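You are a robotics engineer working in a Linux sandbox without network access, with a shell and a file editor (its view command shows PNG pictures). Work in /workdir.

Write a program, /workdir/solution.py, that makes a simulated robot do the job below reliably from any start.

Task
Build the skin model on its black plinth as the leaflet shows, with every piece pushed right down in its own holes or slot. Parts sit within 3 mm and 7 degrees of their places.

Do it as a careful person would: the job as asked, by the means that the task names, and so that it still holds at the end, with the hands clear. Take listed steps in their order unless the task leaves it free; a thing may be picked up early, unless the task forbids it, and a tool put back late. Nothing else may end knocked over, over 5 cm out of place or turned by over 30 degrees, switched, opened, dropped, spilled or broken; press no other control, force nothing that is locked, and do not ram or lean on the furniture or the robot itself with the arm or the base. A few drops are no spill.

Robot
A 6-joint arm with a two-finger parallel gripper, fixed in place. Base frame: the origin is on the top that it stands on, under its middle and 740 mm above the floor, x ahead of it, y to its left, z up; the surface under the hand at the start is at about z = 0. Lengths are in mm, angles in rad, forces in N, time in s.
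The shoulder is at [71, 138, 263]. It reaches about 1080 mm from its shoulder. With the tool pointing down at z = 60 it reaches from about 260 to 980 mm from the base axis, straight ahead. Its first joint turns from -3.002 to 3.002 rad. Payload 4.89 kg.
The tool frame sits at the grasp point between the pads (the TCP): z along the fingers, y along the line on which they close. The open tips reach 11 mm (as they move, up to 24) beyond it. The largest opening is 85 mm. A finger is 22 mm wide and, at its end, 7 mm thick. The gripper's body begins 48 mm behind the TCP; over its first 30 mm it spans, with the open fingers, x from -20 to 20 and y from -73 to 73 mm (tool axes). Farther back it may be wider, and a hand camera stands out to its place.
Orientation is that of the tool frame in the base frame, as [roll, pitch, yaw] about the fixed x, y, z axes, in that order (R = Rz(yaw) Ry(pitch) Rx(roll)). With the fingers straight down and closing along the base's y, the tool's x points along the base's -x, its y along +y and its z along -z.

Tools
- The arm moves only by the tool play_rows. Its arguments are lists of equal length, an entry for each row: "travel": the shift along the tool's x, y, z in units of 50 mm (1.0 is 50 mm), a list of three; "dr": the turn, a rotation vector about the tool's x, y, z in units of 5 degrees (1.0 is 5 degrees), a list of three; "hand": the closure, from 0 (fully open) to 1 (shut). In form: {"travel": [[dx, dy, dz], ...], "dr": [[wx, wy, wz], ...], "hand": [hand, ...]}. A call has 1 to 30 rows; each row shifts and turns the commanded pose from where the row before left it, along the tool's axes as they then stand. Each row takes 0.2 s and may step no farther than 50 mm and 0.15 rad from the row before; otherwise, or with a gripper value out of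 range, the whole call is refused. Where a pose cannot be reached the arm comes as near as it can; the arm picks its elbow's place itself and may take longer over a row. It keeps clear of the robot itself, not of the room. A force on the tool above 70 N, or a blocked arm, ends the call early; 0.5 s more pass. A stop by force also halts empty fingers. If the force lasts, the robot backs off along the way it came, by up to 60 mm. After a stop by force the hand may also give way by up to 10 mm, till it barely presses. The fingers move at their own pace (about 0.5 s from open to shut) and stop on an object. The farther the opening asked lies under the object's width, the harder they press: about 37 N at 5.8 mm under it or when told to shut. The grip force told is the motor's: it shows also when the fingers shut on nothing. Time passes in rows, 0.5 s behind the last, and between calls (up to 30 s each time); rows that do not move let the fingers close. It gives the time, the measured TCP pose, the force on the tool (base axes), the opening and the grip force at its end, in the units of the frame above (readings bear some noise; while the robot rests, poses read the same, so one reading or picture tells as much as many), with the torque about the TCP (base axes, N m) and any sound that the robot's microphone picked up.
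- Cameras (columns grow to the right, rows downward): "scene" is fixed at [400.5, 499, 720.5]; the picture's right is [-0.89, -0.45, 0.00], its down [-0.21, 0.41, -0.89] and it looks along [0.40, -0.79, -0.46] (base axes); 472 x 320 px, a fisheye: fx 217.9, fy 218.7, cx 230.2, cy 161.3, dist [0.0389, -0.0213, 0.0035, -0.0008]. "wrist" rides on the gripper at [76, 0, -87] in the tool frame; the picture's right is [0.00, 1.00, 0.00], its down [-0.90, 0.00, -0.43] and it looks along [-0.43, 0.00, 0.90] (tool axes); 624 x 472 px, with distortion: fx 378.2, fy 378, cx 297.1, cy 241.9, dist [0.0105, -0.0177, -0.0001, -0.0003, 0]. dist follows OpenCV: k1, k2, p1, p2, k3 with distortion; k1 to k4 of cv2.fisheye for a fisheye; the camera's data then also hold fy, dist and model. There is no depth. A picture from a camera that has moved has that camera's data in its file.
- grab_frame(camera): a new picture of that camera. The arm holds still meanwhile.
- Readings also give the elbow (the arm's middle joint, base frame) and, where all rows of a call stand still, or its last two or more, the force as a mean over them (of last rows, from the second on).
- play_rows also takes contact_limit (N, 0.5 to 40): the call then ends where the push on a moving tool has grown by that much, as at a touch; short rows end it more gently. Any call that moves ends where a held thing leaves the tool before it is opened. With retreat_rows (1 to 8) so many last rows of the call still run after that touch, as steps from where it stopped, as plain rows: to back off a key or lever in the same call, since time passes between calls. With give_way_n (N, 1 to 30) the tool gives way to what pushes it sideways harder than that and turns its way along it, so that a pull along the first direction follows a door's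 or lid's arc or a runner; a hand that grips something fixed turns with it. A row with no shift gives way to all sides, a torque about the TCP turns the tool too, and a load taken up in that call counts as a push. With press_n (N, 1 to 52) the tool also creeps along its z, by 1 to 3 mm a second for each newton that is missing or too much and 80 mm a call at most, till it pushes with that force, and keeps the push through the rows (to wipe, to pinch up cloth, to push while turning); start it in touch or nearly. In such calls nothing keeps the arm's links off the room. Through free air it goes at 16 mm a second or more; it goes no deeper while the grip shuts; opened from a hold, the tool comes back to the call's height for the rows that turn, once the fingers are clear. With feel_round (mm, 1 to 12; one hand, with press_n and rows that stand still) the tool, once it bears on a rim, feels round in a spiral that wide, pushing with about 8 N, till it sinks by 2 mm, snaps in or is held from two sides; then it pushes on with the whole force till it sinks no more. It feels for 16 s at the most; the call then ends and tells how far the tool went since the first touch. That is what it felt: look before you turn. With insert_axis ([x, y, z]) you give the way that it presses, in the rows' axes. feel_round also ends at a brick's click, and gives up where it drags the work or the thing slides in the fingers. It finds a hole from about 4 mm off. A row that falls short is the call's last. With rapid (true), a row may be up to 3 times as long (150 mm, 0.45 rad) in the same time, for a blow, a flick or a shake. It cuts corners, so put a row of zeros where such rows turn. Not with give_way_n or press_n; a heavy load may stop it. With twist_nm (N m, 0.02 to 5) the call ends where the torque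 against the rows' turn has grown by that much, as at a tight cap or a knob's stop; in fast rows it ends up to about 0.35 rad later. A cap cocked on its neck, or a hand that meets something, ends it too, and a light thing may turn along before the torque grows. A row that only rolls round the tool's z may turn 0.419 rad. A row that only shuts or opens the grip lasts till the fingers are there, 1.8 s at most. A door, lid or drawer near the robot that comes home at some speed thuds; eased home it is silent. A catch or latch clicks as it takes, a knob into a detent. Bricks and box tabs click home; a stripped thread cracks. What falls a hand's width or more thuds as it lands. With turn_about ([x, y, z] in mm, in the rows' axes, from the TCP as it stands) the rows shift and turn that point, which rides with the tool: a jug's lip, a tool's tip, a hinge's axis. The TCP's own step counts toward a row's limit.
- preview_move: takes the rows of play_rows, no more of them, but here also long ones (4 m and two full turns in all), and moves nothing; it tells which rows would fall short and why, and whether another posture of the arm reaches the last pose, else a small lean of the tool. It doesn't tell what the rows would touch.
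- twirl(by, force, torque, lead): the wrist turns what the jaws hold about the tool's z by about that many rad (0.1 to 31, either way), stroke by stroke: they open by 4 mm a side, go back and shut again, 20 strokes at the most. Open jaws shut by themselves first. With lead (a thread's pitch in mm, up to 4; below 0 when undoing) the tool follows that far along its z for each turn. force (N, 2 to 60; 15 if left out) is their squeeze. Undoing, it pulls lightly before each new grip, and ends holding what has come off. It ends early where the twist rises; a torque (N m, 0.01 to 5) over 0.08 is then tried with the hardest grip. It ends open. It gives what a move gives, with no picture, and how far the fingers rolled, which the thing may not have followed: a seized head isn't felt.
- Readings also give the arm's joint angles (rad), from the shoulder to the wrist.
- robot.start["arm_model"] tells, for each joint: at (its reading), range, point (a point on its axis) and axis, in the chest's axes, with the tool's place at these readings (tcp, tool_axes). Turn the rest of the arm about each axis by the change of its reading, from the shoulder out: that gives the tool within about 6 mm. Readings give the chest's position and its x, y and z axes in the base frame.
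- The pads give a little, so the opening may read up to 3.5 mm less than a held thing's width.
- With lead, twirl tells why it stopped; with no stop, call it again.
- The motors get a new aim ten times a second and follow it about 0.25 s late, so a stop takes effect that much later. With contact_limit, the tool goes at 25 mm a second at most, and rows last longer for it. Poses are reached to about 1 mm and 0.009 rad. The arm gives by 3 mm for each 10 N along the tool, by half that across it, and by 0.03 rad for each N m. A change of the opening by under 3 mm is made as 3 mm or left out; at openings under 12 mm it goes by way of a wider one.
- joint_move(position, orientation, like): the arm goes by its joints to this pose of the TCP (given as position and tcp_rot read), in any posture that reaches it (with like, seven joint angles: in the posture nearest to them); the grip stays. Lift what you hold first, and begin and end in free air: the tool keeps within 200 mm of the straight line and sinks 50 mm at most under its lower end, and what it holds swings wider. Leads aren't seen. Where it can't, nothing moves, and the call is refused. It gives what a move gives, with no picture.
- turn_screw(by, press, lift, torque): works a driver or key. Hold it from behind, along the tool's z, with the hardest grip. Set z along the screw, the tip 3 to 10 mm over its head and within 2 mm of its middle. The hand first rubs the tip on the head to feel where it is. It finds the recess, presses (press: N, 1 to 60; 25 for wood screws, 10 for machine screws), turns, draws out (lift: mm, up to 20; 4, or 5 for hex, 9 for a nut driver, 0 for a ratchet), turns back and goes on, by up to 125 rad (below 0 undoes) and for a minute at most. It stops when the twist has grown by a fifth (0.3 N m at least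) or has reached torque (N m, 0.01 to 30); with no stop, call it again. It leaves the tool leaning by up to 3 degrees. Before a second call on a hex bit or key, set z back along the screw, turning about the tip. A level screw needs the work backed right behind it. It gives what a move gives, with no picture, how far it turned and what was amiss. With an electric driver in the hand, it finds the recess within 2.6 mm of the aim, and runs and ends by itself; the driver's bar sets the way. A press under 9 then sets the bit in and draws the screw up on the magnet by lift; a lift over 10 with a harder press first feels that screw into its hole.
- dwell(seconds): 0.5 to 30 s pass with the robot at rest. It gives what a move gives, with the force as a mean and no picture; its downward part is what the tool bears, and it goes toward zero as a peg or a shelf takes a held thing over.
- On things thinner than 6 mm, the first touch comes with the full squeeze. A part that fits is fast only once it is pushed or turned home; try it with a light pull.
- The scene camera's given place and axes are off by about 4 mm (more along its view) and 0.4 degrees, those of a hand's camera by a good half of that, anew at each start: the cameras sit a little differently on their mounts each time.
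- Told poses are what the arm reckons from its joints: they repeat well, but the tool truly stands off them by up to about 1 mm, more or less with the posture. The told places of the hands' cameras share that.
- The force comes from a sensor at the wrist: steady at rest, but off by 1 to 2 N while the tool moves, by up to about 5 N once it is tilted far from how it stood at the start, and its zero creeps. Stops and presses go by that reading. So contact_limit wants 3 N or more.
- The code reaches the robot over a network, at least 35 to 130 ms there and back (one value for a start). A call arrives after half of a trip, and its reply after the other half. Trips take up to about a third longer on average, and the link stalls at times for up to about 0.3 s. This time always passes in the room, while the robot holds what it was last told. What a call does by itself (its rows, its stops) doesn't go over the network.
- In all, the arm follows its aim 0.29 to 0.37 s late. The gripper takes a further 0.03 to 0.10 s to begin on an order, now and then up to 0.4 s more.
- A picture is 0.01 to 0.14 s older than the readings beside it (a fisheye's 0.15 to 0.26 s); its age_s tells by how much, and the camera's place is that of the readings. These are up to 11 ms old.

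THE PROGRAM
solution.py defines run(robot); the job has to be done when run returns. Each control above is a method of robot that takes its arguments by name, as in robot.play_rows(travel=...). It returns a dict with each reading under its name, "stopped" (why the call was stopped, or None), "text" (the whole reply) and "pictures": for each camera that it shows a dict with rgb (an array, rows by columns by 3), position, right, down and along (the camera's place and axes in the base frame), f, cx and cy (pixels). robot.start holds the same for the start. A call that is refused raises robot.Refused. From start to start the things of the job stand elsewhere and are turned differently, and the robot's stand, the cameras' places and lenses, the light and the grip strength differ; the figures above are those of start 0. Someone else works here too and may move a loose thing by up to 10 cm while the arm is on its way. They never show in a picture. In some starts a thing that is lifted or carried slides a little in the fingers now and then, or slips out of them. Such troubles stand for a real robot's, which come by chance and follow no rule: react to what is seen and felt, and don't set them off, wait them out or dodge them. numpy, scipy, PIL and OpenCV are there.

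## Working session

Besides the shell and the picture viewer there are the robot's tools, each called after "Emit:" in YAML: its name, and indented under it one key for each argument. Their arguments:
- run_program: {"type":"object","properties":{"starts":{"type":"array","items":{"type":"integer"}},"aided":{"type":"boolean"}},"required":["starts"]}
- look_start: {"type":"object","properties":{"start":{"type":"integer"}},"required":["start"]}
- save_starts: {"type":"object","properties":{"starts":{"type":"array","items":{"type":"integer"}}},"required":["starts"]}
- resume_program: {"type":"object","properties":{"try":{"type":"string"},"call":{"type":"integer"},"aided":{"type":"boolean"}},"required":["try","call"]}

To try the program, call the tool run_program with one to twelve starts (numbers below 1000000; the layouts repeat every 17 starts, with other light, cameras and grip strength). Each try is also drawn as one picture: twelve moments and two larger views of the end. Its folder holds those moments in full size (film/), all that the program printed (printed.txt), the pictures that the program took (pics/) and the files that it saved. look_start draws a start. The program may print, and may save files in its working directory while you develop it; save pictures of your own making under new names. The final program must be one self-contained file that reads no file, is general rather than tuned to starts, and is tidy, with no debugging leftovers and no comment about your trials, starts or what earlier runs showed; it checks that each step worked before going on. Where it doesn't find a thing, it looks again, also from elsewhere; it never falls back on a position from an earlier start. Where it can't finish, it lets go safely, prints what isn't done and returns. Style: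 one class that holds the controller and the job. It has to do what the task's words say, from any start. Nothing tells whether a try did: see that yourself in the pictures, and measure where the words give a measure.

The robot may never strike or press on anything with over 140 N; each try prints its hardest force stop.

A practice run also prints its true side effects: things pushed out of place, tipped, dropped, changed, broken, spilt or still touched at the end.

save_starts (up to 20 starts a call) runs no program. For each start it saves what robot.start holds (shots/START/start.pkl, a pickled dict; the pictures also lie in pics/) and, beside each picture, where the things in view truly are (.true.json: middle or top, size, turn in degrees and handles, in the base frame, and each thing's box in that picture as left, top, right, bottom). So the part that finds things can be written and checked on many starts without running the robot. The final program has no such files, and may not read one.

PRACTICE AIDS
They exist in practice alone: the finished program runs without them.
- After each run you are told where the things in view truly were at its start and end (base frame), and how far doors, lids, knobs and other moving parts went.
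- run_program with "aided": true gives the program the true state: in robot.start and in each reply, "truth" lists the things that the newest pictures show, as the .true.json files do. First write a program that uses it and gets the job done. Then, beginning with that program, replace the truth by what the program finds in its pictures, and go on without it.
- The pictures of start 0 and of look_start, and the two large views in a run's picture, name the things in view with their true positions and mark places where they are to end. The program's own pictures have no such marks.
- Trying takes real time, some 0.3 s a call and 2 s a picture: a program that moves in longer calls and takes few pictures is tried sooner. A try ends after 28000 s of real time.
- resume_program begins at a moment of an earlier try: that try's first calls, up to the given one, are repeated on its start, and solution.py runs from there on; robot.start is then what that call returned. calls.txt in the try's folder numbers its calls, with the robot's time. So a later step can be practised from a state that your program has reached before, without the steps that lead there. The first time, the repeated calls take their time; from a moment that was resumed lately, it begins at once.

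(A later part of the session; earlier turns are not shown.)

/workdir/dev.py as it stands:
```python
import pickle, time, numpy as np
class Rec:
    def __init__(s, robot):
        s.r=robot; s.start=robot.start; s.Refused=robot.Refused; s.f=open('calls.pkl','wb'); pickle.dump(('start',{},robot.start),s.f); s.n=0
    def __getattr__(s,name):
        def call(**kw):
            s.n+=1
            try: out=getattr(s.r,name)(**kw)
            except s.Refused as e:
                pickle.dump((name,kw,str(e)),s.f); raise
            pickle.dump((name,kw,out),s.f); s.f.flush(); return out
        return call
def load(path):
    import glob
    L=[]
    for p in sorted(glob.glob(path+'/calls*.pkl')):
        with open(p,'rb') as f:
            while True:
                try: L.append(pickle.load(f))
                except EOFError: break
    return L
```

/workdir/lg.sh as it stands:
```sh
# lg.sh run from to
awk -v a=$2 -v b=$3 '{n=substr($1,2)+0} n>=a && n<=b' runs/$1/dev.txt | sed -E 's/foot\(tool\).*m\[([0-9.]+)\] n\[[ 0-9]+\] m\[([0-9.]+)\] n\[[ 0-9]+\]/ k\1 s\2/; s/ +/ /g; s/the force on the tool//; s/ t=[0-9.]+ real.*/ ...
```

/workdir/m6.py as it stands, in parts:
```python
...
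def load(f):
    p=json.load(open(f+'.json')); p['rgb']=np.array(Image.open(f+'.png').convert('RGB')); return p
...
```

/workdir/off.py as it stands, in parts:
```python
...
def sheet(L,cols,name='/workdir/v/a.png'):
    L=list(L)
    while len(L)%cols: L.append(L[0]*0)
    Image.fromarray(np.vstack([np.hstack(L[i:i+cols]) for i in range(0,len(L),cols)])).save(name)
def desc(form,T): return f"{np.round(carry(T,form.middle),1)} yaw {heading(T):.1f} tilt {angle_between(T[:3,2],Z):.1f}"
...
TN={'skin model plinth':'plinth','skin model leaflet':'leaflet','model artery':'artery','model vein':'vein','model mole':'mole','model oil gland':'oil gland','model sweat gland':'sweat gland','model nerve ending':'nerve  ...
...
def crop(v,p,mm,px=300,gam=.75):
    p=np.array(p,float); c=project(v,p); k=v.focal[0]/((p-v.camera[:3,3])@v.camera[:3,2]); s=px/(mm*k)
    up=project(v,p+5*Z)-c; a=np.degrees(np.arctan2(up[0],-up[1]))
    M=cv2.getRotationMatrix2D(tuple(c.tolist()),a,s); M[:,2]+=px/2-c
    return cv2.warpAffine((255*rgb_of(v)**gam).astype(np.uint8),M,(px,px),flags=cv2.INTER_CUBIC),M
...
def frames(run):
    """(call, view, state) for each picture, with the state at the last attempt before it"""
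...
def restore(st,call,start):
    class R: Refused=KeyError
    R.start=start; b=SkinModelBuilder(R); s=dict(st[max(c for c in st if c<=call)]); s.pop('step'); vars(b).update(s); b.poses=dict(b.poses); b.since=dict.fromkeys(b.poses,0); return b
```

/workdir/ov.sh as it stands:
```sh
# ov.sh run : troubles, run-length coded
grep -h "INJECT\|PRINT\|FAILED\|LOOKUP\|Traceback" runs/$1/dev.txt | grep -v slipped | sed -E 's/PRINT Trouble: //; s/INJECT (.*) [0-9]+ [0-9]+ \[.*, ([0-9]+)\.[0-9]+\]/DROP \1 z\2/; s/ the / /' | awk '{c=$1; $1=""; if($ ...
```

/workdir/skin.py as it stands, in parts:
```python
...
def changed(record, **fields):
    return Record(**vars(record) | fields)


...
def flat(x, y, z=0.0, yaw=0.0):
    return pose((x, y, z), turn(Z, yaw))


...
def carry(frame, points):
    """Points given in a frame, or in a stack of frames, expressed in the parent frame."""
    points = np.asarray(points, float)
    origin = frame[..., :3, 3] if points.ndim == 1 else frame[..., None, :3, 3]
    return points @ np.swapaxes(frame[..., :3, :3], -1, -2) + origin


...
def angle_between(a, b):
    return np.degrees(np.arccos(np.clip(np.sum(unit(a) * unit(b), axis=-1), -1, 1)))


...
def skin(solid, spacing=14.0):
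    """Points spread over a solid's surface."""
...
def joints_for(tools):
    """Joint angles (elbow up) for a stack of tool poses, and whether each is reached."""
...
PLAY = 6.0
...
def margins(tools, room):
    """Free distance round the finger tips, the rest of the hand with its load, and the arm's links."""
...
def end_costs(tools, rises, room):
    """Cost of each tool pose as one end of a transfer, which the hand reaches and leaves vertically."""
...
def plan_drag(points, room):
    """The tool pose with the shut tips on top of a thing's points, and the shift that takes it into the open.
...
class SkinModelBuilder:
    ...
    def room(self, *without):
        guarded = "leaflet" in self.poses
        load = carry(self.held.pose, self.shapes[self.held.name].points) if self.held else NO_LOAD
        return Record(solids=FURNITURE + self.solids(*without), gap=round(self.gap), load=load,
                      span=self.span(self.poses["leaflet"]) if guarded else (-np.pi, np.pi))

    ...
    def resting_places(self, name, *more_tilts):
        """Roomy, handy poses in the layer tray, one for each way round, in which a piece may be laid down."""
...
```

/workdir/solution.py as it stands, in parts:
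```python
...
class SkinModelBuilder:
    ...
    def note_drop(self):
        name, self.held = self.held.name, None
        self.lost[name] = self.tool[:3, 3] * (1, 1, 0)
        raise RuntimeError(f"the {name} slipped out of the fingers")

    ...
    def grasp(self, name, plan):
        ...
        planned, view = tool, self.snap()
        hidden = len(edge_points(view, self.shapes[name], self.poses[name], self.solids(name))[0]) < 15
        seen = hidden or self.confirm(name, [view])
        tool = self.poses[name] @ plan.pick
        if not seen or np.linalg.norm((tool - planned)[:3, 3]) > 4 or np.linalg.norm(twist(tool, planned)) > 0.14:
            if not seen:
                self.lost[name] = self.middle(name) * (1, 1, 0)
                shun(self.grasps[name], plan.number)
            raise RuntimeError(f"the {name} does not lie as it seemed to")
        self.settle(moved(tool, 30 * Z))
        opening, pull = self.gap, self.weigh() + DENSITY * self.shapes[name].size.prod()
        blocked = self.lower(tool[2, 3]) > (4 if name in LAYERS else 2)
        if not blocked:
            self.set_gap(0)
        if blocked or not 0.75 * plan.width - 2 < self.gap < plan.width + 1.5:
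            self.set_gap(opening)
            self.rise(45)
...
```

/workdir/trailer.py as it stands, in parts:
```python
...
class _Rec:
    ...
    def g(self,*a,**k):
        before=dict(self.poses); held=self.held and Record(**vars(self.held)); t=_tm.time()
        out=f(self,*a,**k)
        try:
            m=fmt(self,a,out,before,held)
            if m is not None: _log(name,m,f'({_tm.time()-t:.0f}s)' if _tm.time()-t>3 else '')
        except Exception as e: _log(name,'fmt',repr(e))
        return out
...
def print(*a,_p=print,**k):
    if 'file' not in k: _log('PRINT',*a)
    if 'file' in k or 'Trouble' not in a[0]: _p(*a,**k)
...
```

Emit:
run_program:
  starts: [2013,2014,2015,2016,2017,2018]
  aided: true

```text
start 2013: the program ran to its end; ended at 2789 s after 1326 calls; force stops 0; side effects: none; picture: runs/034_start2013/film.png
truly, at the start (base frame, mm): skin model plinth middle [528.0, -39.0, 50.0], turned 135.0 degrees; fat layer middle [297.0, -185.0, 19.0], turned 46.0 degrees; dermis layer middle [357.0, -243.0, 24.0], turned 46.0 degrees; epidermis layer middle [416.0, -301.0, 11.0], turned 46.0 degrees; model artery middle [736.0, 319.0, 15.0], turned -57.0 degrees; model vein middle [932.0, 255.0, 15.0], turned 162.0 degrees; model sweat gland middle [776.0, 77.0, 12.0], turned -130.0 degrees; model mole middle [832.0, 109.0, 17.0], turned -41.0 degrees; model oil gland middle [783.0, 287.0, 22.0], turned 85.0 degrees; model nerve ending middle [810.0, 162.0, 26.0], turned -118.0 degrees; model hair middle [668.0, 180.0, 57.0], turned 45.0 degrees; model hair middle [693.0, 205.0, 57.0], turned 45.0 degrees; model hair middle [718.0, 230.0, 57.0], turned 45.0 degrees; epidermis name tab middle [745.0, 196.0, 22.0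], turned 45.0 degrees; dermis name tab middle [791.0, 242.0, 22.0], turned 45.0 degrees; fat name tab middle [699.0, 150.0, 22.0], turned 45.0 degrees
truly, at the end (base frame, mm): skin model plinth middle [528.0, -39.0, 50.0], turned 135.0 degrees; fat layer middle [513.0, -54.0, 33.0], turned 135.0 degrees; dermis layer middle [541.0, -80.0, 68.0], turned 134.0 degrees; epidermis layer middle [569.0, -109.0, 95.0], turned 134.0 degrees; model artery middle [460.0, -1.0, 51.0], turned 135.0 degrees; model vein middle [437.0, 23.0, 51.0], turned 135.0 degrees; model sweat gland middle [499.0, -20.0, 95.0], turned -75.0 degrees; model mole middle [558.0, -119.0, 103.0], turned -120.0 degrees; model oil gland middle [528.0, -50.0, 94.0], turned 117.0 degrees; model nerve ending middle [497.0, -52.0, 96.0], turned 112.0 degrees; model hair middle [665.0, 169.0, 57.0], turned 47.0 degrees; model hair middle [598.0, -120.0, 101.0], turned 2.0 degrees; model hair middle [579.0, -101.0, 101.0], turned -58.0 degrees; epidermis name tab middle [724.0, 180.0, 19.0], turned 95.0 degrees; dermis name tab middle [552.0, 1.0, 36.0], turned 135.0 degrees; fat name tab middle [496.0, 56.0, 36.0], turned -45.0 degrees
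Not done: third hair, epidermis tab.

start 2014: the program ran to its end; ended at 1443 s after 746 calls; force stops 0; side effects: sk artery on the floor; sk flag fat on the floor; picture: runs/034_start2014/film.png
truly, at the start (base frame, mm): skin model plinth middle [531.0, 72.0, 50.0], turned -54.0 degrees; fat layer middle [240.0, -89.0, 19.0], turned 47.0 degrees; dermis layer middle [300.0, -145.0, 24.0], turned 47.0 degrees; epidermis layer middle [361.0, -202.0, 11.0], turned 47.0 degrees; model artery middle [875.0, 304.0, 15.0], turned -13.0 degrees; model vein middle [725.0, 373.0, 17.0], turned 142.0 degrees; model sweat gland middle [733.0, 177.0, 23.0], turned -171.0 degrees; model mole middle [660.0, 147.0, 17.0], turned 58.0 degrees; model oil gland middle [724.0, 294.0, 20.0], turned 132.0 degrees; model nerve ending middle [675.0, 337.0, 24.0], turned 58.0 degrees; model hair middle [597.0, 251.0, 57.0], turned 45.0 degrees; model hair middle [622.0, 276.0, 57.0], turned 45.0 degrees; model hair middle [647.0, 301.0, 57.0], turned 45.0 degrees; epidermis name tab middle [674.0, 267.0, 22.0], turned 45.0 degrees; dermis name tab middle [718.0, 314.0, 22.0], turned 45.0 degrees; fat name tab middle [628.0, 221.0, 22.0], turned 45.0 degrees
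truly, at the end (base frame, mm): skin model plinth middle [529.0, 75.0, 50.0], turned -52.0 degrees; fat layer middle [545.0, 88.0, 33.0], turned -52.0 degrees; dermis layer middle [522.0, 116.0, 68.0], turned -52.0 degrees; epidermis layer middle [498.0, 148.0, 95.0], turned -52.0 degrees; model vein middle [612.0, 3.0, 51.0], turned -51.0 degrees; model sweat gland middle [557.0, 51.0, 95.0], turned 6.0 degrees; model mole middle [510.0, 157.0, 103.0], turned -111.0 degrees; model oil gland middle [532.0, 85.0, 94.0], turned -69.0 degrees; model nerve ending middle [564.0, 83.0, 96.0], turned 127.0 degrees; model hair middle [488.0, 141.0, 101.0], turned 22.0 degrees; model hair middle [472.0, 163.0, 101.0], turned -81.0 degrees; model hair middle [504.0, 120.0, 101.0], turned 38.0 degrees; epidermis name tab middle [446.0, 109.0, 36.0], turned -52.0 degrees; dermis name tab middle [502.0, 38.0, 36.0], turned -53.0 degrees; skin model leaflet middle [373.0, 342.0, 133.0], turned 55.0 degrees; model parts tray middle [700.0, 248.0, 18.0], turned 45.0 degrees
Not done: artery, fat tab.

start 2015: the program ran to its end; ended at 1777 s after 923 calls; force stops 0; side effects: none; picture: runs/034_start2015/film.png
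truly, at the start (base frame, mm): skin model plinth middle [610.0, 30.0, 50.0], turned -45.0 degrees; fat layer middle [295.0, -182.0, 19.0], turned 45.0 degrees; dermis layer middle [354.0, -240.0, 24.0], turned 45.0 degrees; epidermis layer middle [412.0, -299.0, 11.0], turned 45.0 degrees; model artery middle [953.0, 213.0, 15.0], turned -73.0 degrees; model vein middle [905.0, 248.0, 6.0], turned 3.0 degrees; model sweat gland middle [747.0, 64.0, 23.0], turned 170.0 degrees; model mole middle [783.0, 112.0, 17.0], turned -90.0 degrees; model oil gland middle [798.0, 183.0, 24.0], turned 45.0 degrees; model nerve ending middle [789.0, 358.0, 20.0], turned -125.0 degrees; model hair middle [668.0, 180.0, 57.0], turned 45.0 degrees; model hair middle [693.0, 205.0, 57.0], turned 45.0 degrees; model hair middle [718.0, 230.0, 57.0], turned 45.0 degrees; epidermis name tab middle [745.0, 196.0, 22.0], turned 45.0 degrees; dermis name tab middle [791.0, 242.0, 22.0], turned 45.0 degrees; fat name tab middle [699.0, 150.0, 22.0], turned 45.0 degrees
truly, at the end (base frame, mm): skin model plinth middle [610.0, 29.0, 50.0], turned -46.0 degrees; fat layer middle [625.0, 43.0, 33.0], turned -45.0 degrees; dermis layer middle [598.0, 70.0, 68.0], turned -46.0 degrees; epidermis layer middle [570.0, 98.0, 95.0], turned -45.0 degrees; model artery middle [1026.0, 242.0, 15.0], turned -70.0 degrees; model vein middle [701.0, -33.0, 51.0], turned -46.0 degrees; model sweat gland middle [640.0, 10.0, 95.0], turned 34.0 degrees; model mole middle [581.0, 108.0, 103.0], turned -95.0 degrees; model oil gland middle [611.0, 39.0, 94.0], turned -179.0 degrees; model nerve ending middle [643.0, 41.0, 96.0], turned 40.0 degrees; model hair middle [561.0, 90.0, 101.0], turned 89.0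 degrees; model hair middle [541.0, 110.0, 101.0], turned 59.0 degrees; model hair middle [579.0, 71.0, 101.0], turned 164.0 degrees; epidermis name tab middle [523.0, 54.0, 36.0], turned -46.0 degrees; dermis name tab middle [894.0, 303.0, 18.0], turned 19.0 degrees; fat name tab middle [641.0, -67.0, 36.0], turned 134.0 degrees
Not done: artery, dermis tab.

start 2016: the program ran to its end; ended at 1800 s after 918 calls; force stops 0; side effects: none; picture: runs/034_start2016/film.png
truly, at the start (base frame, mm): skin model plinth middle [573.0, -9.0, 50.0], turned 112.0 degrees; fat layer middle [307.0, -168.0, 19.0], turned 46.0 degrees; dermis layer middle [367.0, -226.0, 24.0], turned 46.0 degrees; epidermis layer middle [426.0, -284.0, 11.0], turned 46.0 degrees; model artery middle [849.0, 115.0, 19.0], turned 111.0 degrees; model vein middle [952.0, 216.0, 15.0], turned 176.0 degrees; model sweat gland middle [702.0, 103.0, 23.0], turned -125.0 degrees; model mole middle [779.0, 60.0, 17.0], turned 140.0 degrees; model oil gland middle [849.0, 317.0, 18.0], turned -87.0 degrees; model nerve ending middle [840.0, 298.0, 9.0], turned -118.0 degrees; model hair middle [668.0, 180.0, 57.0], turned 45.0 degrees; model hair middle [693.0, 205.0, 57.0], turned 45.0 degrees; model hair middle [718.0, 230.0, 57.0], turned 45.0 degrees; epidermis name tab middle [745.0, 196.0, 22.0], turned 45.0 degrees; dermis name tab middle [791.0, 242.0, 22.0], turned 45.0 degrees; fat name tab middle [699.0, 150.0, 22.0], turned 45.0 degrees
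truly, at the end (base frame, mm): skin model plinth middle [571.0, -12.0, 50.0], turned 111.0 degrees; fat layer middle [553.0, -19.0, 33.0], turned 111.0 degrees; dermis layer middle [566.0, -54.0, 68.0], turned 112.0 degrees; epidermis layer middle [581.0, -91.0, 95.0], turned 112.0 degrees; model artery middle [526.0, 51.0, 51.0], turned -68.0 degrees; model vein middle [513.0, 81.0, 51.0], turned -69.0 degrees; model sweat gland middle [550.0, 18.0, 95.0], turned -132.0 degrees; model mole middle [567.0, -96.0, 103.0], turned 147.0 degrees; model oil gland middle [565.0, -21.0, 94.0], turned -5.0 degrees; model nerve ending middle [536.0, -11.0, 96.0], turned -21.0 degrees; model hair middle [582.0, -61.0, 101.0], turned -112.0 degrees; model hair middle [603.0, -112.0, 101.0], turned 7.0 degrees; model hair middle [592.0, -87.0, 101.0], turned 127.0 degrees; epidermis name tab middle [642.0, -68.0, 36.0], turned 111.0 degrees; dermis name tab middle [609.0, 16.0, 36.0], turned -68.0 degrees; fat name tab middle [580.0, 88.0, 36.0], turned -69.0 degrees
The skin model is built.

start 2017: the program ran to its end; ended at 1871 s after 991 calls; force stops 0; side effects: none; picture: runs/034_start2017/film.png
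truly, at the start (base frame, mm): skin model plinth middle [424.0, -437.0, 50.0], turned -179.0 degrees; fat layer middle [337.0, -691.0, 19.0], turned 84.0 degrees; dermis layer middle [420.0, -700.0, 24.0], turned 84.0 degrees; epidermis layer middle [502.0, -709.0, 11.0], turned 84.0 degrees; model artery middle [419.0, 16.0, 15.0], turned 36.0 degrees; model vein middle [312.0, 30.0, 6.0], turned 130.0 degrees; model sweat gland middle [500.0, -149.0, 23.0], turned 80.0 degrees; model mole middle [494.0, -188.0, 17.0], turned -75.0 degrees; model oil gland middle [484.0, 13.0, 8.0], turned 180.0 degrees; model nerve ending middle [522.0, 32.0, 20.0], turned 129.0 degrees; model hair middle [345.0, -200.0, 57.0], turned 90.0 degrees; model hair middle [345.0, -165.0, 57.0], turned 90.0 degrees; model hair middle [345.0, -130.0, 57.0], turned 90.0 degrees; epidermis name tab middle [388.0, -135.0, 22.0], turned 90.0 degrees; dermis name tab middle [388.0, -70.0, 22.0], turned 90.0 degrees; fat name tab middle [388.0, -200.0, 22.0], turned 90.0 degrees
truly, at the end (base frame, mm): skin model plinth middle [425.0, -438.0, 50.0], turned -179.0 degrees; fat layer middle [424.0, -459.0, 33.0], turned -179.0 degrees; dermis layer middle [463.0, -458.0, 68.0], turned -179.0 degrees; epidermis layer middle [503.0, -457.0, 95.0], turned -180.0 degrees; model artery middle [349.0, -461.0, 51.0], turned -179.0 degrees; model vein middle [390.0, -599.0, 10.0], turned -147.0 degrees; model sweat gland middle [390.0, -447.0, 95.0], turned -112.0 degrees; model mole middle [503.0, -472.0, 103.0], turned 15.0 degrees; model oil gland middle [432.0, -446.0, 94.0], turned 106.0 degrees; model nerve ending middle [412.0, -471.0, 96.0], turned 100.0 degrees; model hair middle [504.0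, -445.0, 101.0], turned -75.0 degrees; model hair middle [530.0, -444.0, 101.0], turned -104.0 degrees; model hair middle [477.0, -445.0, 101.0], turned -66.0 degrees; epidermis name tab middle [502.0, -392.0, 36.0], turned -179.0 degrees; dermis name tab middle [412.0, -393.0, 36.0], turned -179.0 degrees; fat name tab middle [402.0, -294.0, 23.0], turned -55.0 degrees
Not done: vein, fat tab.

start 2018: the program ran to its end; ended at 1992 s after 1010 calls; force stops 0; side effects: none; picture: runs/034_start2018/film.png
truly, at the start (base frame, mm): skin model plinth middle [553.0, -1.0, 50.0], turned -95.0 degrees; fat layer middle [262.0, -156.0, 19.0], turned 45.0 degrees; dermis layer middle [320.0, -215.0, 24.0], turned 45.0 degrees; epidermis layer middle [378.0, -274.0, 11.0], turned 45.0 degrees; model artery middle [815.0, 190.0, 21.0], turned 45.0 degrees; model vein middle [877.0, 233.0, 17.0], turned -49.0 degrees; model sweat gland middle [761.0, 146.0, 23.0], turned -89.0 degrees; model mole middle [667.0, 137.0, 17.0], turned -121.0 degrees; model oil gland middle [929.0, 253.0, 18.0], turned -64.0 degrees; model nerve ending middle [853.0, 268.0, 20.0], turned -117.0 degrees; model hair middle [633.0, 216.0, 57.0], turned 45.0 degrees; model hair middle [658.0, 240.0, 57.0], turned 45.0 degrees; model hair middle [682.0, 265.0, 57.0], turned 45.0 degrees; epidermis name tab middle [709.0, 231.0, 22.0], turned 45.0 degrees; dermis name tab middle [755.0, 277.0, 22.0], turned 45.0 degrees; fat name tab middle [663.0, 185.0, 22.0], turned 45.0 degrees
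truly, at the end (base frame, mm): skin model plinth middle [546.0, -1.0, 50.0], turned -90.0 degrees; fat layer middle [567.0, -1.0, 33.0], turned -89.0 degrees; dermis layer middle [567.0, 37.0, 68.0], turned -89.0 degrees; epidermis layer middle [566.0, 77.0, 95.0], turned -90.0 degrees; model artery middle [568.0, -76.0, 51.0], turned -89.0 degrees; model vein middle [568.0, -108.0, 51.0], turned -89.0 degrees; model sweat gland middle [555.0, -36.0, 95.0], turned 22.0 degrees; model mole middle [581.0, 76.0, 103.0], turned -146.0 degrees; model oil gland middle [555.0, 6.0, 94.0], turned 42.0 degrees; model nerve ending middle [580.0, -15.0, 96.0], turned 168.0 degrees; model hair middle [554.0, 77.0, 101.0], turned 0.0 degrees; model hair middle [554.0, 51.0, 101.0], turned -135.0 degrees; model hair middle [553.0, 105.0, 101.0], turned -75.0 degrees; epidermis name tab middle [758.0, 261.0, 17.0], turned -135.0 degrees; dermis name tab middle [519.0, -34.0, 21.0], turned -90.0 degrees; fat name tab middle [500.0, -90.0, 36.0], turned 90.0 degrees
Not done: epidermis tab, dermis tab.
```

```bash
cd /workdir && cp final_candidate_029.py solution.py; for r in runs/034_*; do echo == $r; grep -E 'INJECT|FAILED|LOOKUP|PRINT Trouble' $r/dev.txt | sed -E 's/PRINT Trouble: //; s/ slipped out of the fingers/ slipped/; s/does not lie as it seemed to/unseemed/; s/INJECT ([a-z ]+) [0-9].*/INJ \1/; s/the //g' | grep -v slipped | tr '\n' ' ' | cut -c1-1500; echo; done; echo; grep -h 'slipped' runs/0{1[89],2[05678]}_*/dev.txt runs/029*/printed.txt | head -20
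```

```text
== runs/034_start2013
[79] INJ fat layer [167] INJ epidermis layer [200] INJ artery [248] fingers missed artery. [352] INJ vein [421] INJ mole [580] fingers missed sweat gland. [724] third hair cannot be reached where it lies. [728] third hair cannot be reached where it lies. [732] third hair cannot be reached where it lies. [736] third hair cannot be reached where it lies. [740] third hair cannot be reached where it lies. [744] third hair cannot be reached where it lies. [748] third hair cannot be reached where it lies. [752] third hair cannot be reached where it lies. [756] third hair cannot be reached where it lies. [760] third hair cannot be reached where it lies. [760] FAILED third hair [949] epidermis tab cannot be made out. [1014] INJ epidermis tab [1105] epidermis tab unseemed. [1123] fingers missed epidermis tab. [1143] fingers missed epidermis tab. [1150] epidermis tab unseemed. [1150] FAILED epidermis tab [1182] INJ dermis tab [1237] INJ fat tab [1308] FAILED third hair [1308] FAILED epidermis tab 

== runs/034_start2014
[156] INJ artery [222] LOOKUP artery is nowhere to be seen [222] FAILED artery [274] INJ mole [388] INJ nerve ending [449] INJ sweat gland [544] INJ second hair [671] INJ fat tab [737] LOOKUP fat tab is nowhere to be seen [737] FAILED fat tab [743] FAILED artery [743] FAILED fat tab 

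== runs/034_start2015
[77] INJ fat layer [184] artery unseemed. [196] artery cannot be reached where it lies. [200] artery cannot be reached where it lies. [204] artery cannot be reached where it lies. [208] artery cannot be reached where it lies. [212] artery cannot be reached where it lies. [216] artery cannot be reached where it lies. [220] artery cannot be reached where it lies. [224] artery cannot be reached where it lies. [228] artery cannot be reached where it lies. [228] FAILED artery [267] INJ vein [326] INJ mole [492] INJ first hair [579] INJ second hair [611] INJ third hair [698] INJ dermis tab [805] dermis tab cannot be made out. [809] dermis tab cannot be reached where it lies. [813] dermis tab cannot be reached where it lies. [817] dermis tab cannot be reached where it lies. [821] dermis tab cannot be reached where it lies. [825] dermis tab cannot be reached where it lies. [829] dermis tab cannot be reached where it lies. [833] dermis tab cannot be reached where it lies. [837] dermis tab cannot be reached where it lies. [837] FAILED dermis tab [856] INJ fat tab [905] FAILED artery [905] FAILED dermis tab 

== runs/034_start2016
[127] INJ epidermis layer [352] INJ artery [469] INJ oil gland [617] INJ nerve ending [712] INJ first hair [743] INJ second hair [772] INJ third hair 

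== runs/034_start2017
[64] INJ fat layer [130] INJ dermis layer [186] INJ epidermis layer [330] INJ vein [389] vein unseemed. [415] fingers missed vein. [434] fingers missed vein. [454] fingers missed vein. [472] fingers missed vein. [479] vein unseemed. [479] FAILED vein [593] INJ sweat gland [649] INJ first hair [761] INJ third hair [819] INJ epidermis tab [918] INJ fat tab [978] LOOKUP fat tab is nowhere to be seen [978] FAILED fat tab [984] FAILED vein [988] FAILED fat tab 

== runs/034_start2018
[153] INJ epidermis layer [285] INJ mole [368] INJ oil gland [461] INJ sweat gland [547] INJ second hair [658] INJ epidermis tab [724] LOOKUP epidermis tab is nowhere to be seen [724] FAILED epidermis tab [759] INJ dermis tab [955] FAILED dermis tab [992] FAILED epidermis tab [992] FAILED dermis tab 


[140] PRINT Trouble: the epidermis layer slipped out of the fingers.
[190] PRINT Trouble: the vein slipped out of the fingers.
[129] PRINT Trouble: the epidermis layer slipped out of the fingers.
[221] PRINT Trouble: the fat layer slipped out of the fingers.
[62] PRINT Trouble: the fat layer slipped out of the fingers.
Trouble: the epidermis layer slipped out of the fingers.
```

```bash
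cd /workdir && sh lg.sh 034_start2015 176 202; echo; sh lg.sh 034_start2013 720 725; grep -E 'tray|leaflet' runs/034_start2013/dev.txt | cut -c1-130 | tail -5;  sh lg.sh 034_start2013 200 300 140 | grep -v settle | grep -v weigh
```

```text
[177] confirm epidermis layer 0.8089853389835254 v48 [570.8 98.8 94.8] yaw -45.5 tilt 0.0 d[0.57 0.92 0.08] r[ 0.09 -0.17 0.04] m[0.78 0.78] n[175 175] 
[177] confirm plinth 0.9437094388949 v48 [610.3 28.3 48.9] yaw -45.6 tilt 0.0 d[ 1.31 0.85 -0.22] r[ 0.01 -0.01 -0. ] m[0.92 0.98] n[211 88] 
[177] height_over_seat epidermis layer 0.4 v48 m [np.float64(0.79), np.float64(0.79), np.float64(0.79)] n 350 mid [-0.4 0.2 0.4] ERR [ 0.8 -0.2 -0.2] tilt 0/0
[181] confirm artery 0.874020057937404 v50 [954. 211.4 13.5] yaw 107.5 tilt 0.0 d[0.29 0.34 0.22] r[-0. -0. 0.02] m[0.95 0.82 0.92 0.95] n[58 85 44 44] 
[184] confirm artery 0.0 v51 [954. 211.4 13.5] yaw 107.5 tilt 0.0 d[-0. -0. 0.] r[ 0. -0. -0.] m[0.] n[90] 
[184] PRINT Trouble: the artery does not lie as it seemed to.
[191] search artery True [1027.5 240.5 13.2] yaw 109.8 tilt 0.0 best 0.98 (5s)
[196] confirm artery 0.9597452451581925 v56 [1027.1 240.8 13.7] yaw 110.0 tilt 0.0 d[0.39 0.21 0.53] r[-0. -0. 0.22] m[0.93 0.98 0.98 0.96] n[60 61 35 30] 
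[196] PRINT Trouble: the artery cannot be reached where it lies.
[200] confirm artery 0.9643962057032343 v58 [1027. 240.8 13.8] yaw 110.0 tilt 0.0 d[0.11 0.13 0.1 ] r[ 0. -0. 0.04] m[0.97 0.95 0.95 0.97] n[61 61 60 61] 
[200] PRINT Trouble: the artery cannot be reached where it lies.

[724] confirm third hair 0.5793960816093677 v188 [426.8 -20.6 6.1] yaw 48.6 tilt 92.6 d[-3.26 0.97 -2.76] r[ 1.24 4.75 -0. ] m[0.12 0.82 0. 0.73] n[49 52 0 30] 
[724] search third hair True [448.2 -47.1 3.7] yaw 44.3 tilt 90.0 best 0.74 
[724] PRINT Trouble: the third hair cannot be reached where it lies.
[34] confirm leaflet 0.7242233143577034 v12 [436.9 249.8 132.1] yaw 40.3 tilt 0.0 d[-0.63 -0.08 -0.3 ] r[ 0.11 -0.   -0.25] m[0.78
[46] search layer tray True [ 357.3 -242.6    6.8] yaw 45.5 tilt 0.1 best 0.87 
[54] search parts tray True [770.8 176.7  17.5] yaw 45.1 tilt 0.0 best 0.66 
[1312] confirm leaflet 0.7295476958142597 v406 [436.8 250.1 132. ] yaw 40.5 tilt 0.1 d[ 0.16  0.62 -0.24] r[ 0.08  0.01 -0.  ] m[0
[1323] confirm leaflet 0.8324169031734681 v408 [393.8 214.  132.1] yaw 40.5 tilt 0.1 d[ 0.14 -0.32  0.25] r[-0.    0.04  0.05] m[0
[200] INJECT artery 11 19 [540.9, 34.3, 206.2]
[200] PRINT Trouble: the artery slipped out of the fingers.
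[207] search artery True [682.8 158.3 24.7] yaw -57.2 tilt 132.2 best 0.96 
[211] confirm artery 0.5901483100558458 v60 [686.5 154.7 25.7] yaw -40.3 tilt 162.7 d[14.55 -0.99 7. ] r[ -5.59 -44.87 1.38] m[0.64 0.16 0.6
[211] search artery False best 0.52 (3s)
[214] lower left -0.2 F [ 0. -0.1 1. ] 
[215] rows {'press_n': 6} z 49.3 F [0.8, 0.2, 0.2] gap 0.0 | [-52. -53.7 -13.4]
[222] confirm artery 0.0 v62 [630. 98.2 25.7] yaw -40.3 tilt 162.7 d[ 0. 0. -0.] r[ 0. 0. -0.] m[0.2 0.11] n[85 83] 
[229] search artery True [656. 126.3 14.7] yaw 135.5 tilt 0.0 best 0.81 (4s)
[233] confirm artery 0.7457221806222485 v67 [656.1 126.2 15.3] yaw 134.3 tilt 0.0 d[-0.08 -0.03 0.65] r[-0. 0. -1.12] m[0.71 0.63 0.77 0.9 ]
[233] search artery False best 0.74 (3s)
[236] confirm artery 0.7239859026345848 v68 [656.3 126.1 15.1] yaw 134.5 tilt 0.0 d[-0.21 -0.07 -0.26] r[-0. -0. 0.19] m[0.63 0.63 0.62 0.75
[240] rows {'contact_limit': 5.0} z 63.2 F [0.0, -0.4, 0.8] gap 31.0 | row 4:  changed by [ 0.3 -0.3 -7.7]
[240] lower left 22.1 F [ 0. -0.4 0.8] 
[248] confirm artery 0.679849985804518 v71 [656.7 126.5 14.4] yaw 135.2 tilt 2.2 d[ 0.17 -0.99 -0.63] r[-2.01 -0.81 0.7 ] m[0.72 0.56 0.85 0
[248] confirm vein 0.9822582169792071 v71 [931.2 255. 14. ] yaw 162.3 tilt 0.0 d[ 0.51 -0.1 0.69] r[0. 0. 0.07] m[0. 0. 0.97 1. 0.88 0.8 ] n
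[248] confirm mole 0.0 v71 [831.7 108.9 16.6] yaw -0.0 tilt 0.0 d[0. 0. 0.] r[ 0. -0. 0.] m[0.06 0. 0.24] n[35 0 22] 
[248] search mole False best 0.37 
[248] confirm oil gland 0.0 v71 [783.5 286.9 20.9] yaw 30.3 tilt 0.0 d[-0. 0. 0.] r[-0. -0. -0.] m[0. 0. 0.27] n[ 0 0 15] 
[248] search oil gland False best 1.00 
[248] confirm nerve ending 0.0 v71 [809.9 162. 24.8] yaw -0.0 tilt 0.0 d[0. 0. 0.] r[-0. 0. 0.] m[0. 0. 0.17] n[ 0 0 25] 
[248] search nerve ending False best 0.58 
[248] confirm sweat gland 0.0 v71 [776. 76.7 11.3] yaw 49.5 tilt 90.0 d[0. 0. 0.] r[-0. 0. -0.] m[0. 0. 0.] n[38 0 0] 
[248] search sweat gland True [756.6 54.3 20.2] yaw 71.6 tilt 142.0 best 0.75 
[248] confirm first hair 0.8435132532544212 v71 [664.3 180.2 57.5] yaw 45.1 tilt 0.3 d[-3.76 2.15 1.01] r[-0.41 0.53 0. ] m[0.15 0.17 0.07 0
[248] confirm second hair 0.0 v71 [693.3 205.2 56. ] yaw 45.1 tilt 1.0 d[ 0. -0. 0.] r[-0. 0. -0.] m[0.96 0.19 0.41] n[14 73 38] 
[248] search second hair True [688. 206. 57.5] yaw 0.0 tilt 0.7 best 0.90 
[248] confirm third hair 0.0 v71 [718. 229.8 56.6] yaw 45.1 tilt 0.8 d[0. 0. 0.] r[ 0. 0. -0.] m[0. 0.02 0. ] n[ 0 49 19] 
[248] search third hair False best 0.33 
[248] confirm epidermis tab 0.0 v71 [744.8 195.5 21.5] yaw 45.9 tilt 1.1 d[0. 0. 0.] r[-0. 0. -0.] m[0.29 0.41 0.27] n[12 22 31] 
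[248] search epidermis tab False best 0.67 (5s)
[248] confirm dermis tab 0.0 v71 [790.7 241.8 21.3] yaw 45.6 tilt 0.5 d[ 0. 0. -0.] r[-0. -0. -0.] m[0. 0. 0.2] n[ 0 0 23] 
[248] search dermis tab False best 0.98 (3s)
[248] confirm fat tab 0.0 v71 [698.9 149.7 21.5] yaw 45.5 tilt 0.6 d[ 0. -0. -0.] r[ 0. 0. -0.] m[0.23 0.19 0.19] n[56 56 42] 
[248] search fat tab True [677.6 121.9 36. ] yaw -132.0 tilt 168.4 best 0.58 (5s)
[248] PRINT Trouble: the fingers missed the artery.
[252] confirm artery 0.6586013667285787 v73 [656.7 126.2 14.1] yaw 134.8 tilt 0.0 d[-0.34 0.69 -0.28] r[ 2.01 0.81 -0.4 ] m[0.6 0.59 0.69 0.
[252] search artery False best 0.72 (3s)
[255] confirm artery 0.7926813986135509 v74 [656.7 126.1 14.1] yaw 134.8 tilt 0.0 d[-0.12 0.13 -0.01] r[ 0. -0. -0.04] m[0.8 0.65 0.59 0.59]
[261] lower left -0.1 F [0.6 0.1 0.5] 
[262] grasp artery gap 54.4 lean 20 cost 8.1 tool [-2.1 0. 41.9] yaw -0.0 tilt 160.0 (13s)
[269] check_hold artery ERR [-3.7 4. -3. ] tilt 0/41 -> ERR [-3.7 4. -3. ] tilt 0/41 v75 gap 54.4 k 0.94 s 0.60 
[269] confirm fat layer 0.8535955717057077 v75 [513.9 -54.4 32.9] yaw 135.1 tilt 0.0 d[-0.35 -0.05 -0.13] r[-0. -0.05 0.08] m[0.85] n[71] 
[273] rows {'contact_limit': 6.0} z 85.9 F [0.1, 0.4, 0.5] gap 54.0 | row 5:  changed by [ 0. -0.1 -9. ]
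[273] lower left 10.0 F [0.1 0.4 0.5] 
[274] rows {'press_n': 12, 'feel_round': 4} z 80.3 F [1.5, -2.9, 7.5] gap 54.0 | [-4.3 -1.9 -5.6]
[276] rows {'press_n': 20} z 74.1 F [-4.9, 4.4, 13.4] gap 54.0 | [-0.7 1.2 -6.8]
[279] release artery d[-3.04 -4.58 -3.01] r[-0.2 -0.28 -3.54] 
[283] confirm artery 0.9250445567269263 v77 [460.4 -8.4 53.9] yaw -49.7 tilt 81.0 d[21.94 -0.2 18.63] r[ 0.43 -80.71 -0.19] m[0.96 0.89] n[ 
[283] height_over_seat artery inf v77 m [np.float64(0.62), np.float64(0.17), np.float64(0.92)] n 116 mid [-4.7 5.2 3.7] ERR [ 0.4 -0.4 -0.1]
[286] confirm artery 0.9589577618107809 v78 [460.3 -8.5 53.9] yaw -48.6 tilt 81.0 d[-0.01 -0.11 0.04] r[-0.03 -0. 0.17] m[0.96 0.88 0.96] n[
[290] lower left 0.8 F [0. 0. 0.6] 
[291] grasp artery gap 54.0 lean 21 cost 6.8 tool [17.1 0. 25.6] yaw 180.0 tilt 120.0 (12s)
[297] check_hold artery ERR [ 0.2 0.1 -0.8] tilt 0/0 -> ERR [ 0.2 0.1 -0.8] tilt 0/0 v79 gap 54.0 k 0.97 s 0.72 
[300] rows {'contact_limit': 3.5} z 29.6 F [-0.1, -0.7, 0.9] gap 54.0 | row 4:  changed by [ 0.1 -0.1 -9.7]
[300] lower left 2.9 F [-0.1 -0.7 0.9] 
```

```bash
cd /workdir && cat > t87.py <<'E'
from off import *
st=pickle.load(open('runs/034_start2015/states.pkl','rb')); start=pickle.load(open('shots/9/start.pkl','rb'))
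b=restore(st,200,start); n='artery'; form=b.shapes[n]; g=b.grasps[n]; room=b.room(n)
print(desc(form,b.poses[n]),room.span)
for w in np.unique(g.widths):
    k=np.where(g.widths==w)[0]
    T=(b.poses[n]@np.array([flat(0,0,0,a) for a in (0,180)])@g.tools[k][:,None]).reshape(-1,4,4)
    o=changed(room,gap=w+PLAY)
    J,ok=joints_for(T); c=end_costs(T,(0,20,60),o)
    print(w,len(T),ok.sum(),np.isfinite(c).sum())
    if w<20:
        m=margins(T,o)
        for i in np.where(ok)[0]: print(np.round(angle_between(T[i,:3,2],-Z)),J[i],m[:,i],round(c[i],1))
print(len(b.resting_places(n)))
print(plan_drag(carry(b.poses[n],form.points),room))
E
python3 t87.py
```

```text
[1027.   240.8   13.8] yaw 110.0 tilt 0.0 (np.float64(-3.141592653589793), np.float64(3.141592653589793))
15.0 84 26 0
45.0 [ 0.05  1.29  0.94  3.    1.36 -0.22] [11.61 10.8   0.63] inf
45.0 [ 0.05  1.3   0.93  2.99  1.36 -0.22] [ 9.49  8.68 -1.02] inf
30.0 [ 0.07  1.29  0.75  2.55  1.43 -0.25] [13.39 20.    0.2 ] inf
30.0 [ 0.07  1.3   0.74  2.55  1.43 -0.24] [10.79 20.   -1.47] inf
15.0 [ 0.09  1.48  0.22  1.95  1.5  -0.25] [ 15.62  20.   -36.25] inf
30.0 [0.07 1.36 0.61 2.47 1.43 2.9 ] [ 13.39  20.   -13.  ] inf
30.0 [0.08 1.37 0.59 2.47 1.43 2.9 ] [ 10.79  20.   -14.92] inf
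45.0 [0.06 1.34 0.83 2.93 1.37 2.93] [11.61 20.   -8.9 ] inf
45.0 [0.06 1.35 0.81 2.93 1.37 2.93] [  9.49  20.   -10.71] inf
45.0 [ 0.05  1.32  0.89  2.97  1.36 -0.21] [11.61 10.8  -3.97] inf
45.0 [ 0.05  1.33  0.87  2.96  1.36 -0.21] [ 9.49  8.69 -5.69] inf
30.0 [ 0.07  1.32  0.68  2.51  1.43 -0.24] [13.39 20.   -6.03] inf
30.0 [ 0.07  1.33  0.67  2.51  1.43 -0.24] [10.79 20.   -7.81] inf
30.0 [0.07 1.32 0.68 2.51 1.43 2.9 ] [13.39 20.   -6.03] inf
30.0 [0.07 1.33 0.67 2.51 1.43 2.9 ] [10.79 20.   -7.81] inf
45.0 [0.05 1.32 0.89 2.97 1.36 2.93] [11.61 20.   -3.97] inf
45.0 [0.05 1.33 0.87 2.96 1.36 2.93] [ 9.49 20.   -5.69] inf
45.0 [ 0.06  1.34  0.83  2.93  1.37 -0.21] [11.61 11.8  -8.9 ] inf
45.0 [ 0.06  1.35  0.81  2.93  1.37 -0.21] [  9.49  10.31 -10.71] inf
30.0 [ 0.07  1.36  0.61  2.47  1.43 -0.24] [ 13.39  20.   -13.  ] inf
30.0 [ 0.08  1.37  0.59  2.47  1.43 -0.24] [ 10.79  20.   -14.92] inf
15.0 [0.09 1.48 0.22 1.95 1.5  2.89] [ 15.62  20.   -36.25] inf
30.0 [0.07 1.29 0.75 2.55 1.43 2.9 ] [13.39 20.    0.2 ] inf
30.0 [0.07 1.3  0.74 2.55 1.43 2.9 ] [10.79 20.   -1.47] inf
45.0 [0.05 1.29 0.94 3.   1.36 2.93] [11.61 20.    0.63] inf
45.0 [0.05 1.3  0.93 2.99 1.36 2.93] [ 9.49 20.   -1.02] inf
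54.0 864 0 0
16
(None, None)
```

```bash
cd /workdir && cat > t88.py <<'E'
from off import *
import skin
L=[]
wt=skin.wrong_tint
for run,n,c0,c1 in (('034_start2013','epidermis tab',761,790),('034_start2015','dermis tab',699,740),('034_start2017','fat tab',919,940),('034_start2018','epidermis tab',659,690),('034_start2018','dermis tab',760,800)):
    V,st,start=frames(run); vs=[v for v in V if c0<=v.call<=c1]; row=[]
    for v in vs:
        t=[t for t in v.truth if TN.get(t['name'])==n]
        if t: row.append(crop(v,t[0]['centre'],110,160,1.0)[0]); tt=t[0]
    print(run,n,tt['centre'],tt.get('tilt'),len(row))
    L+=(row+[row[0]*0]*8)[:8]
sheet(L,8)
E
python3 t88.py; sh lg.sh 034_start2013 761 800 130; sh lg.sh 034_start2015 699 745 130;  sh lg.sh 034_start2017 919 940 130; sh lg.sh 034_start2018 659 680 130; sh lg.sh 034_start2018 760 800 130 | grep -v -E 'settle|weigh'
```

```text
034_start2013 epidermis tab [716.0, 174.0, 22.0] 0 13
034_start2015 dermis tab [894.0, 303.0, 18.0] 41 14
034_start2017 fat tab [402.0, -294.0, 23.0] 90 11
034_start2018 epidermis tab [747.0, 255.0, 21.0] 146 16
034_start2018 dermis tab [521.0, -20.0, 28.0] 114 12
[764] confirm epidermis tab 0.0 v208 [744.8 195.5 21.5] yaw 45.9 tilt 1.1 d[0. 0. 0.] r[-0. 0. -0.] m[0.12 0.08] n[65 66] 
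[771] search epidermis tab False best 0.54 (5s)
[776] search epidermis tab False best 0.27 (5s)
[782] search epidermis tab False best 0.51 (4s)
[788] search epidermis tab False best 0.35 (6s)
[794] search epidermis tab False best 0.67 (4s)
[800] search epidermis tab False best 0.43 (4s)
[705] search dermis tab True [554.1 279. 40.7] yaw 29.7 tilt 69.4 best 0.99 
[709] confirm dermis tab 0.0 v176 [554.1 279. 40.7] yaw 29.7 tilt 69.4 d[-0. -0. -0.] r[-0. 0. 0.] m[0. 0.] n[41 33] 
[716] search dermis tab False best 0.11 (4s)
[722] search dermis tab False best 0.04 (4s)
[729] search dermis tab False best 0.89 
[735] search dermis tab False best 0.58 
[741] search dermis tab False best 0.00 
[925] search fat tab False best 0.36 
[930] search fat tab False best 0.58 
[936] search fat tab False best 0.25 
[665] search epidermis tab False best 0.56 
[670] search epidermis tab False best 0.41 
[676] search epidermis tab False best 0.48 
[766] search dermis tab True [519. -13.1 28.1] yaw 86.0 tilt 116.6 best 0.93 
[770] confirm dermis tab 0.8328560065862933 v190 [518.8 -13. 27.9] yaw 86.6 tilt 116.0 d[-0.21 -0.48 -0.12] r[-0.61 0.88 0.57] m[0
[770] confirm plinth 0.9278300929552455 v190 [546. 0.3 48.5] yaw -90.2 tilt 0.0 d[-0.34 0.7 -0.48] r[-0.14 0.2 0.06] m[0.93 0.96] 
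[770] height_over_seat dermis tab inf v190 m [np.float64(0.0), np.float64(0.37), np.float64(0.82)] n 111 mid [ 1.4 17.9 -7.1] ERR 
[773] rows {'contact_limit': 3.5} z 61.6 F [0.0, -0.9, 1.1] gap 0.0 | row 7:  changed by [ 0.1 0.2 -21.5]
[773] lower left 6.4 F [ 0. -0.9 1.1] (4s)
[774] rows {'press_n': 6} z 51.0 F [-0.4, -0.5, 0.5] gap 0.0 | [ -9.2 -39. -10.6]
[781] confirm dermis tab 0.0 v192 [508.4 -51.6 27.9] yaw 86.6 tilt 116.0 d[-0. -0. 0.] r[ 0. -0. 0.] m[0.17 0.12] n[82 86] 
[788] search dermis tab True [520.5 -18.7 28.3] yaw 92.0 tilt 116.3 best 0.82 (5s)
[792] confirm dermis tab 0.8836718286583449 v197 [520.4 -19.4 27.9] yaw 92.2 tilt 115.0 d[-1. -0.91 0.11] r[-1.31 0.93 1.58] m[0.8
[792] confirm plinth 0.9222327727124979 v197 [546.1 -0.1 48.5] yaw -90.4 tilt 0.0 d[ 0.32 0.13 -0.01] r[-0. 0.01 -0.15] m[0.96 0.8
[792] height_over_seat dermis tab inf v197 m [np.float64(0.9), np.float64(0.92), np.float64(0.92)] n 502 mid [ 7.5 19.4 -7.1] ERR 
[795] rows {'contact_limit': 3.5} z 61.5 F [-0.4, -0.9, 1.2] gap 0.0 | row 7:  changed by [ -0.1 0.3 -20.5]
[795] lower left 6.7 F [-0.4 -0.9 1.2] (4s)
[796] rows {'press_n': 6} z 59.7 F [-0.3, -1.0, 0.9] gap 0.0 | [ -3.4 -14.6 -1.8]
```

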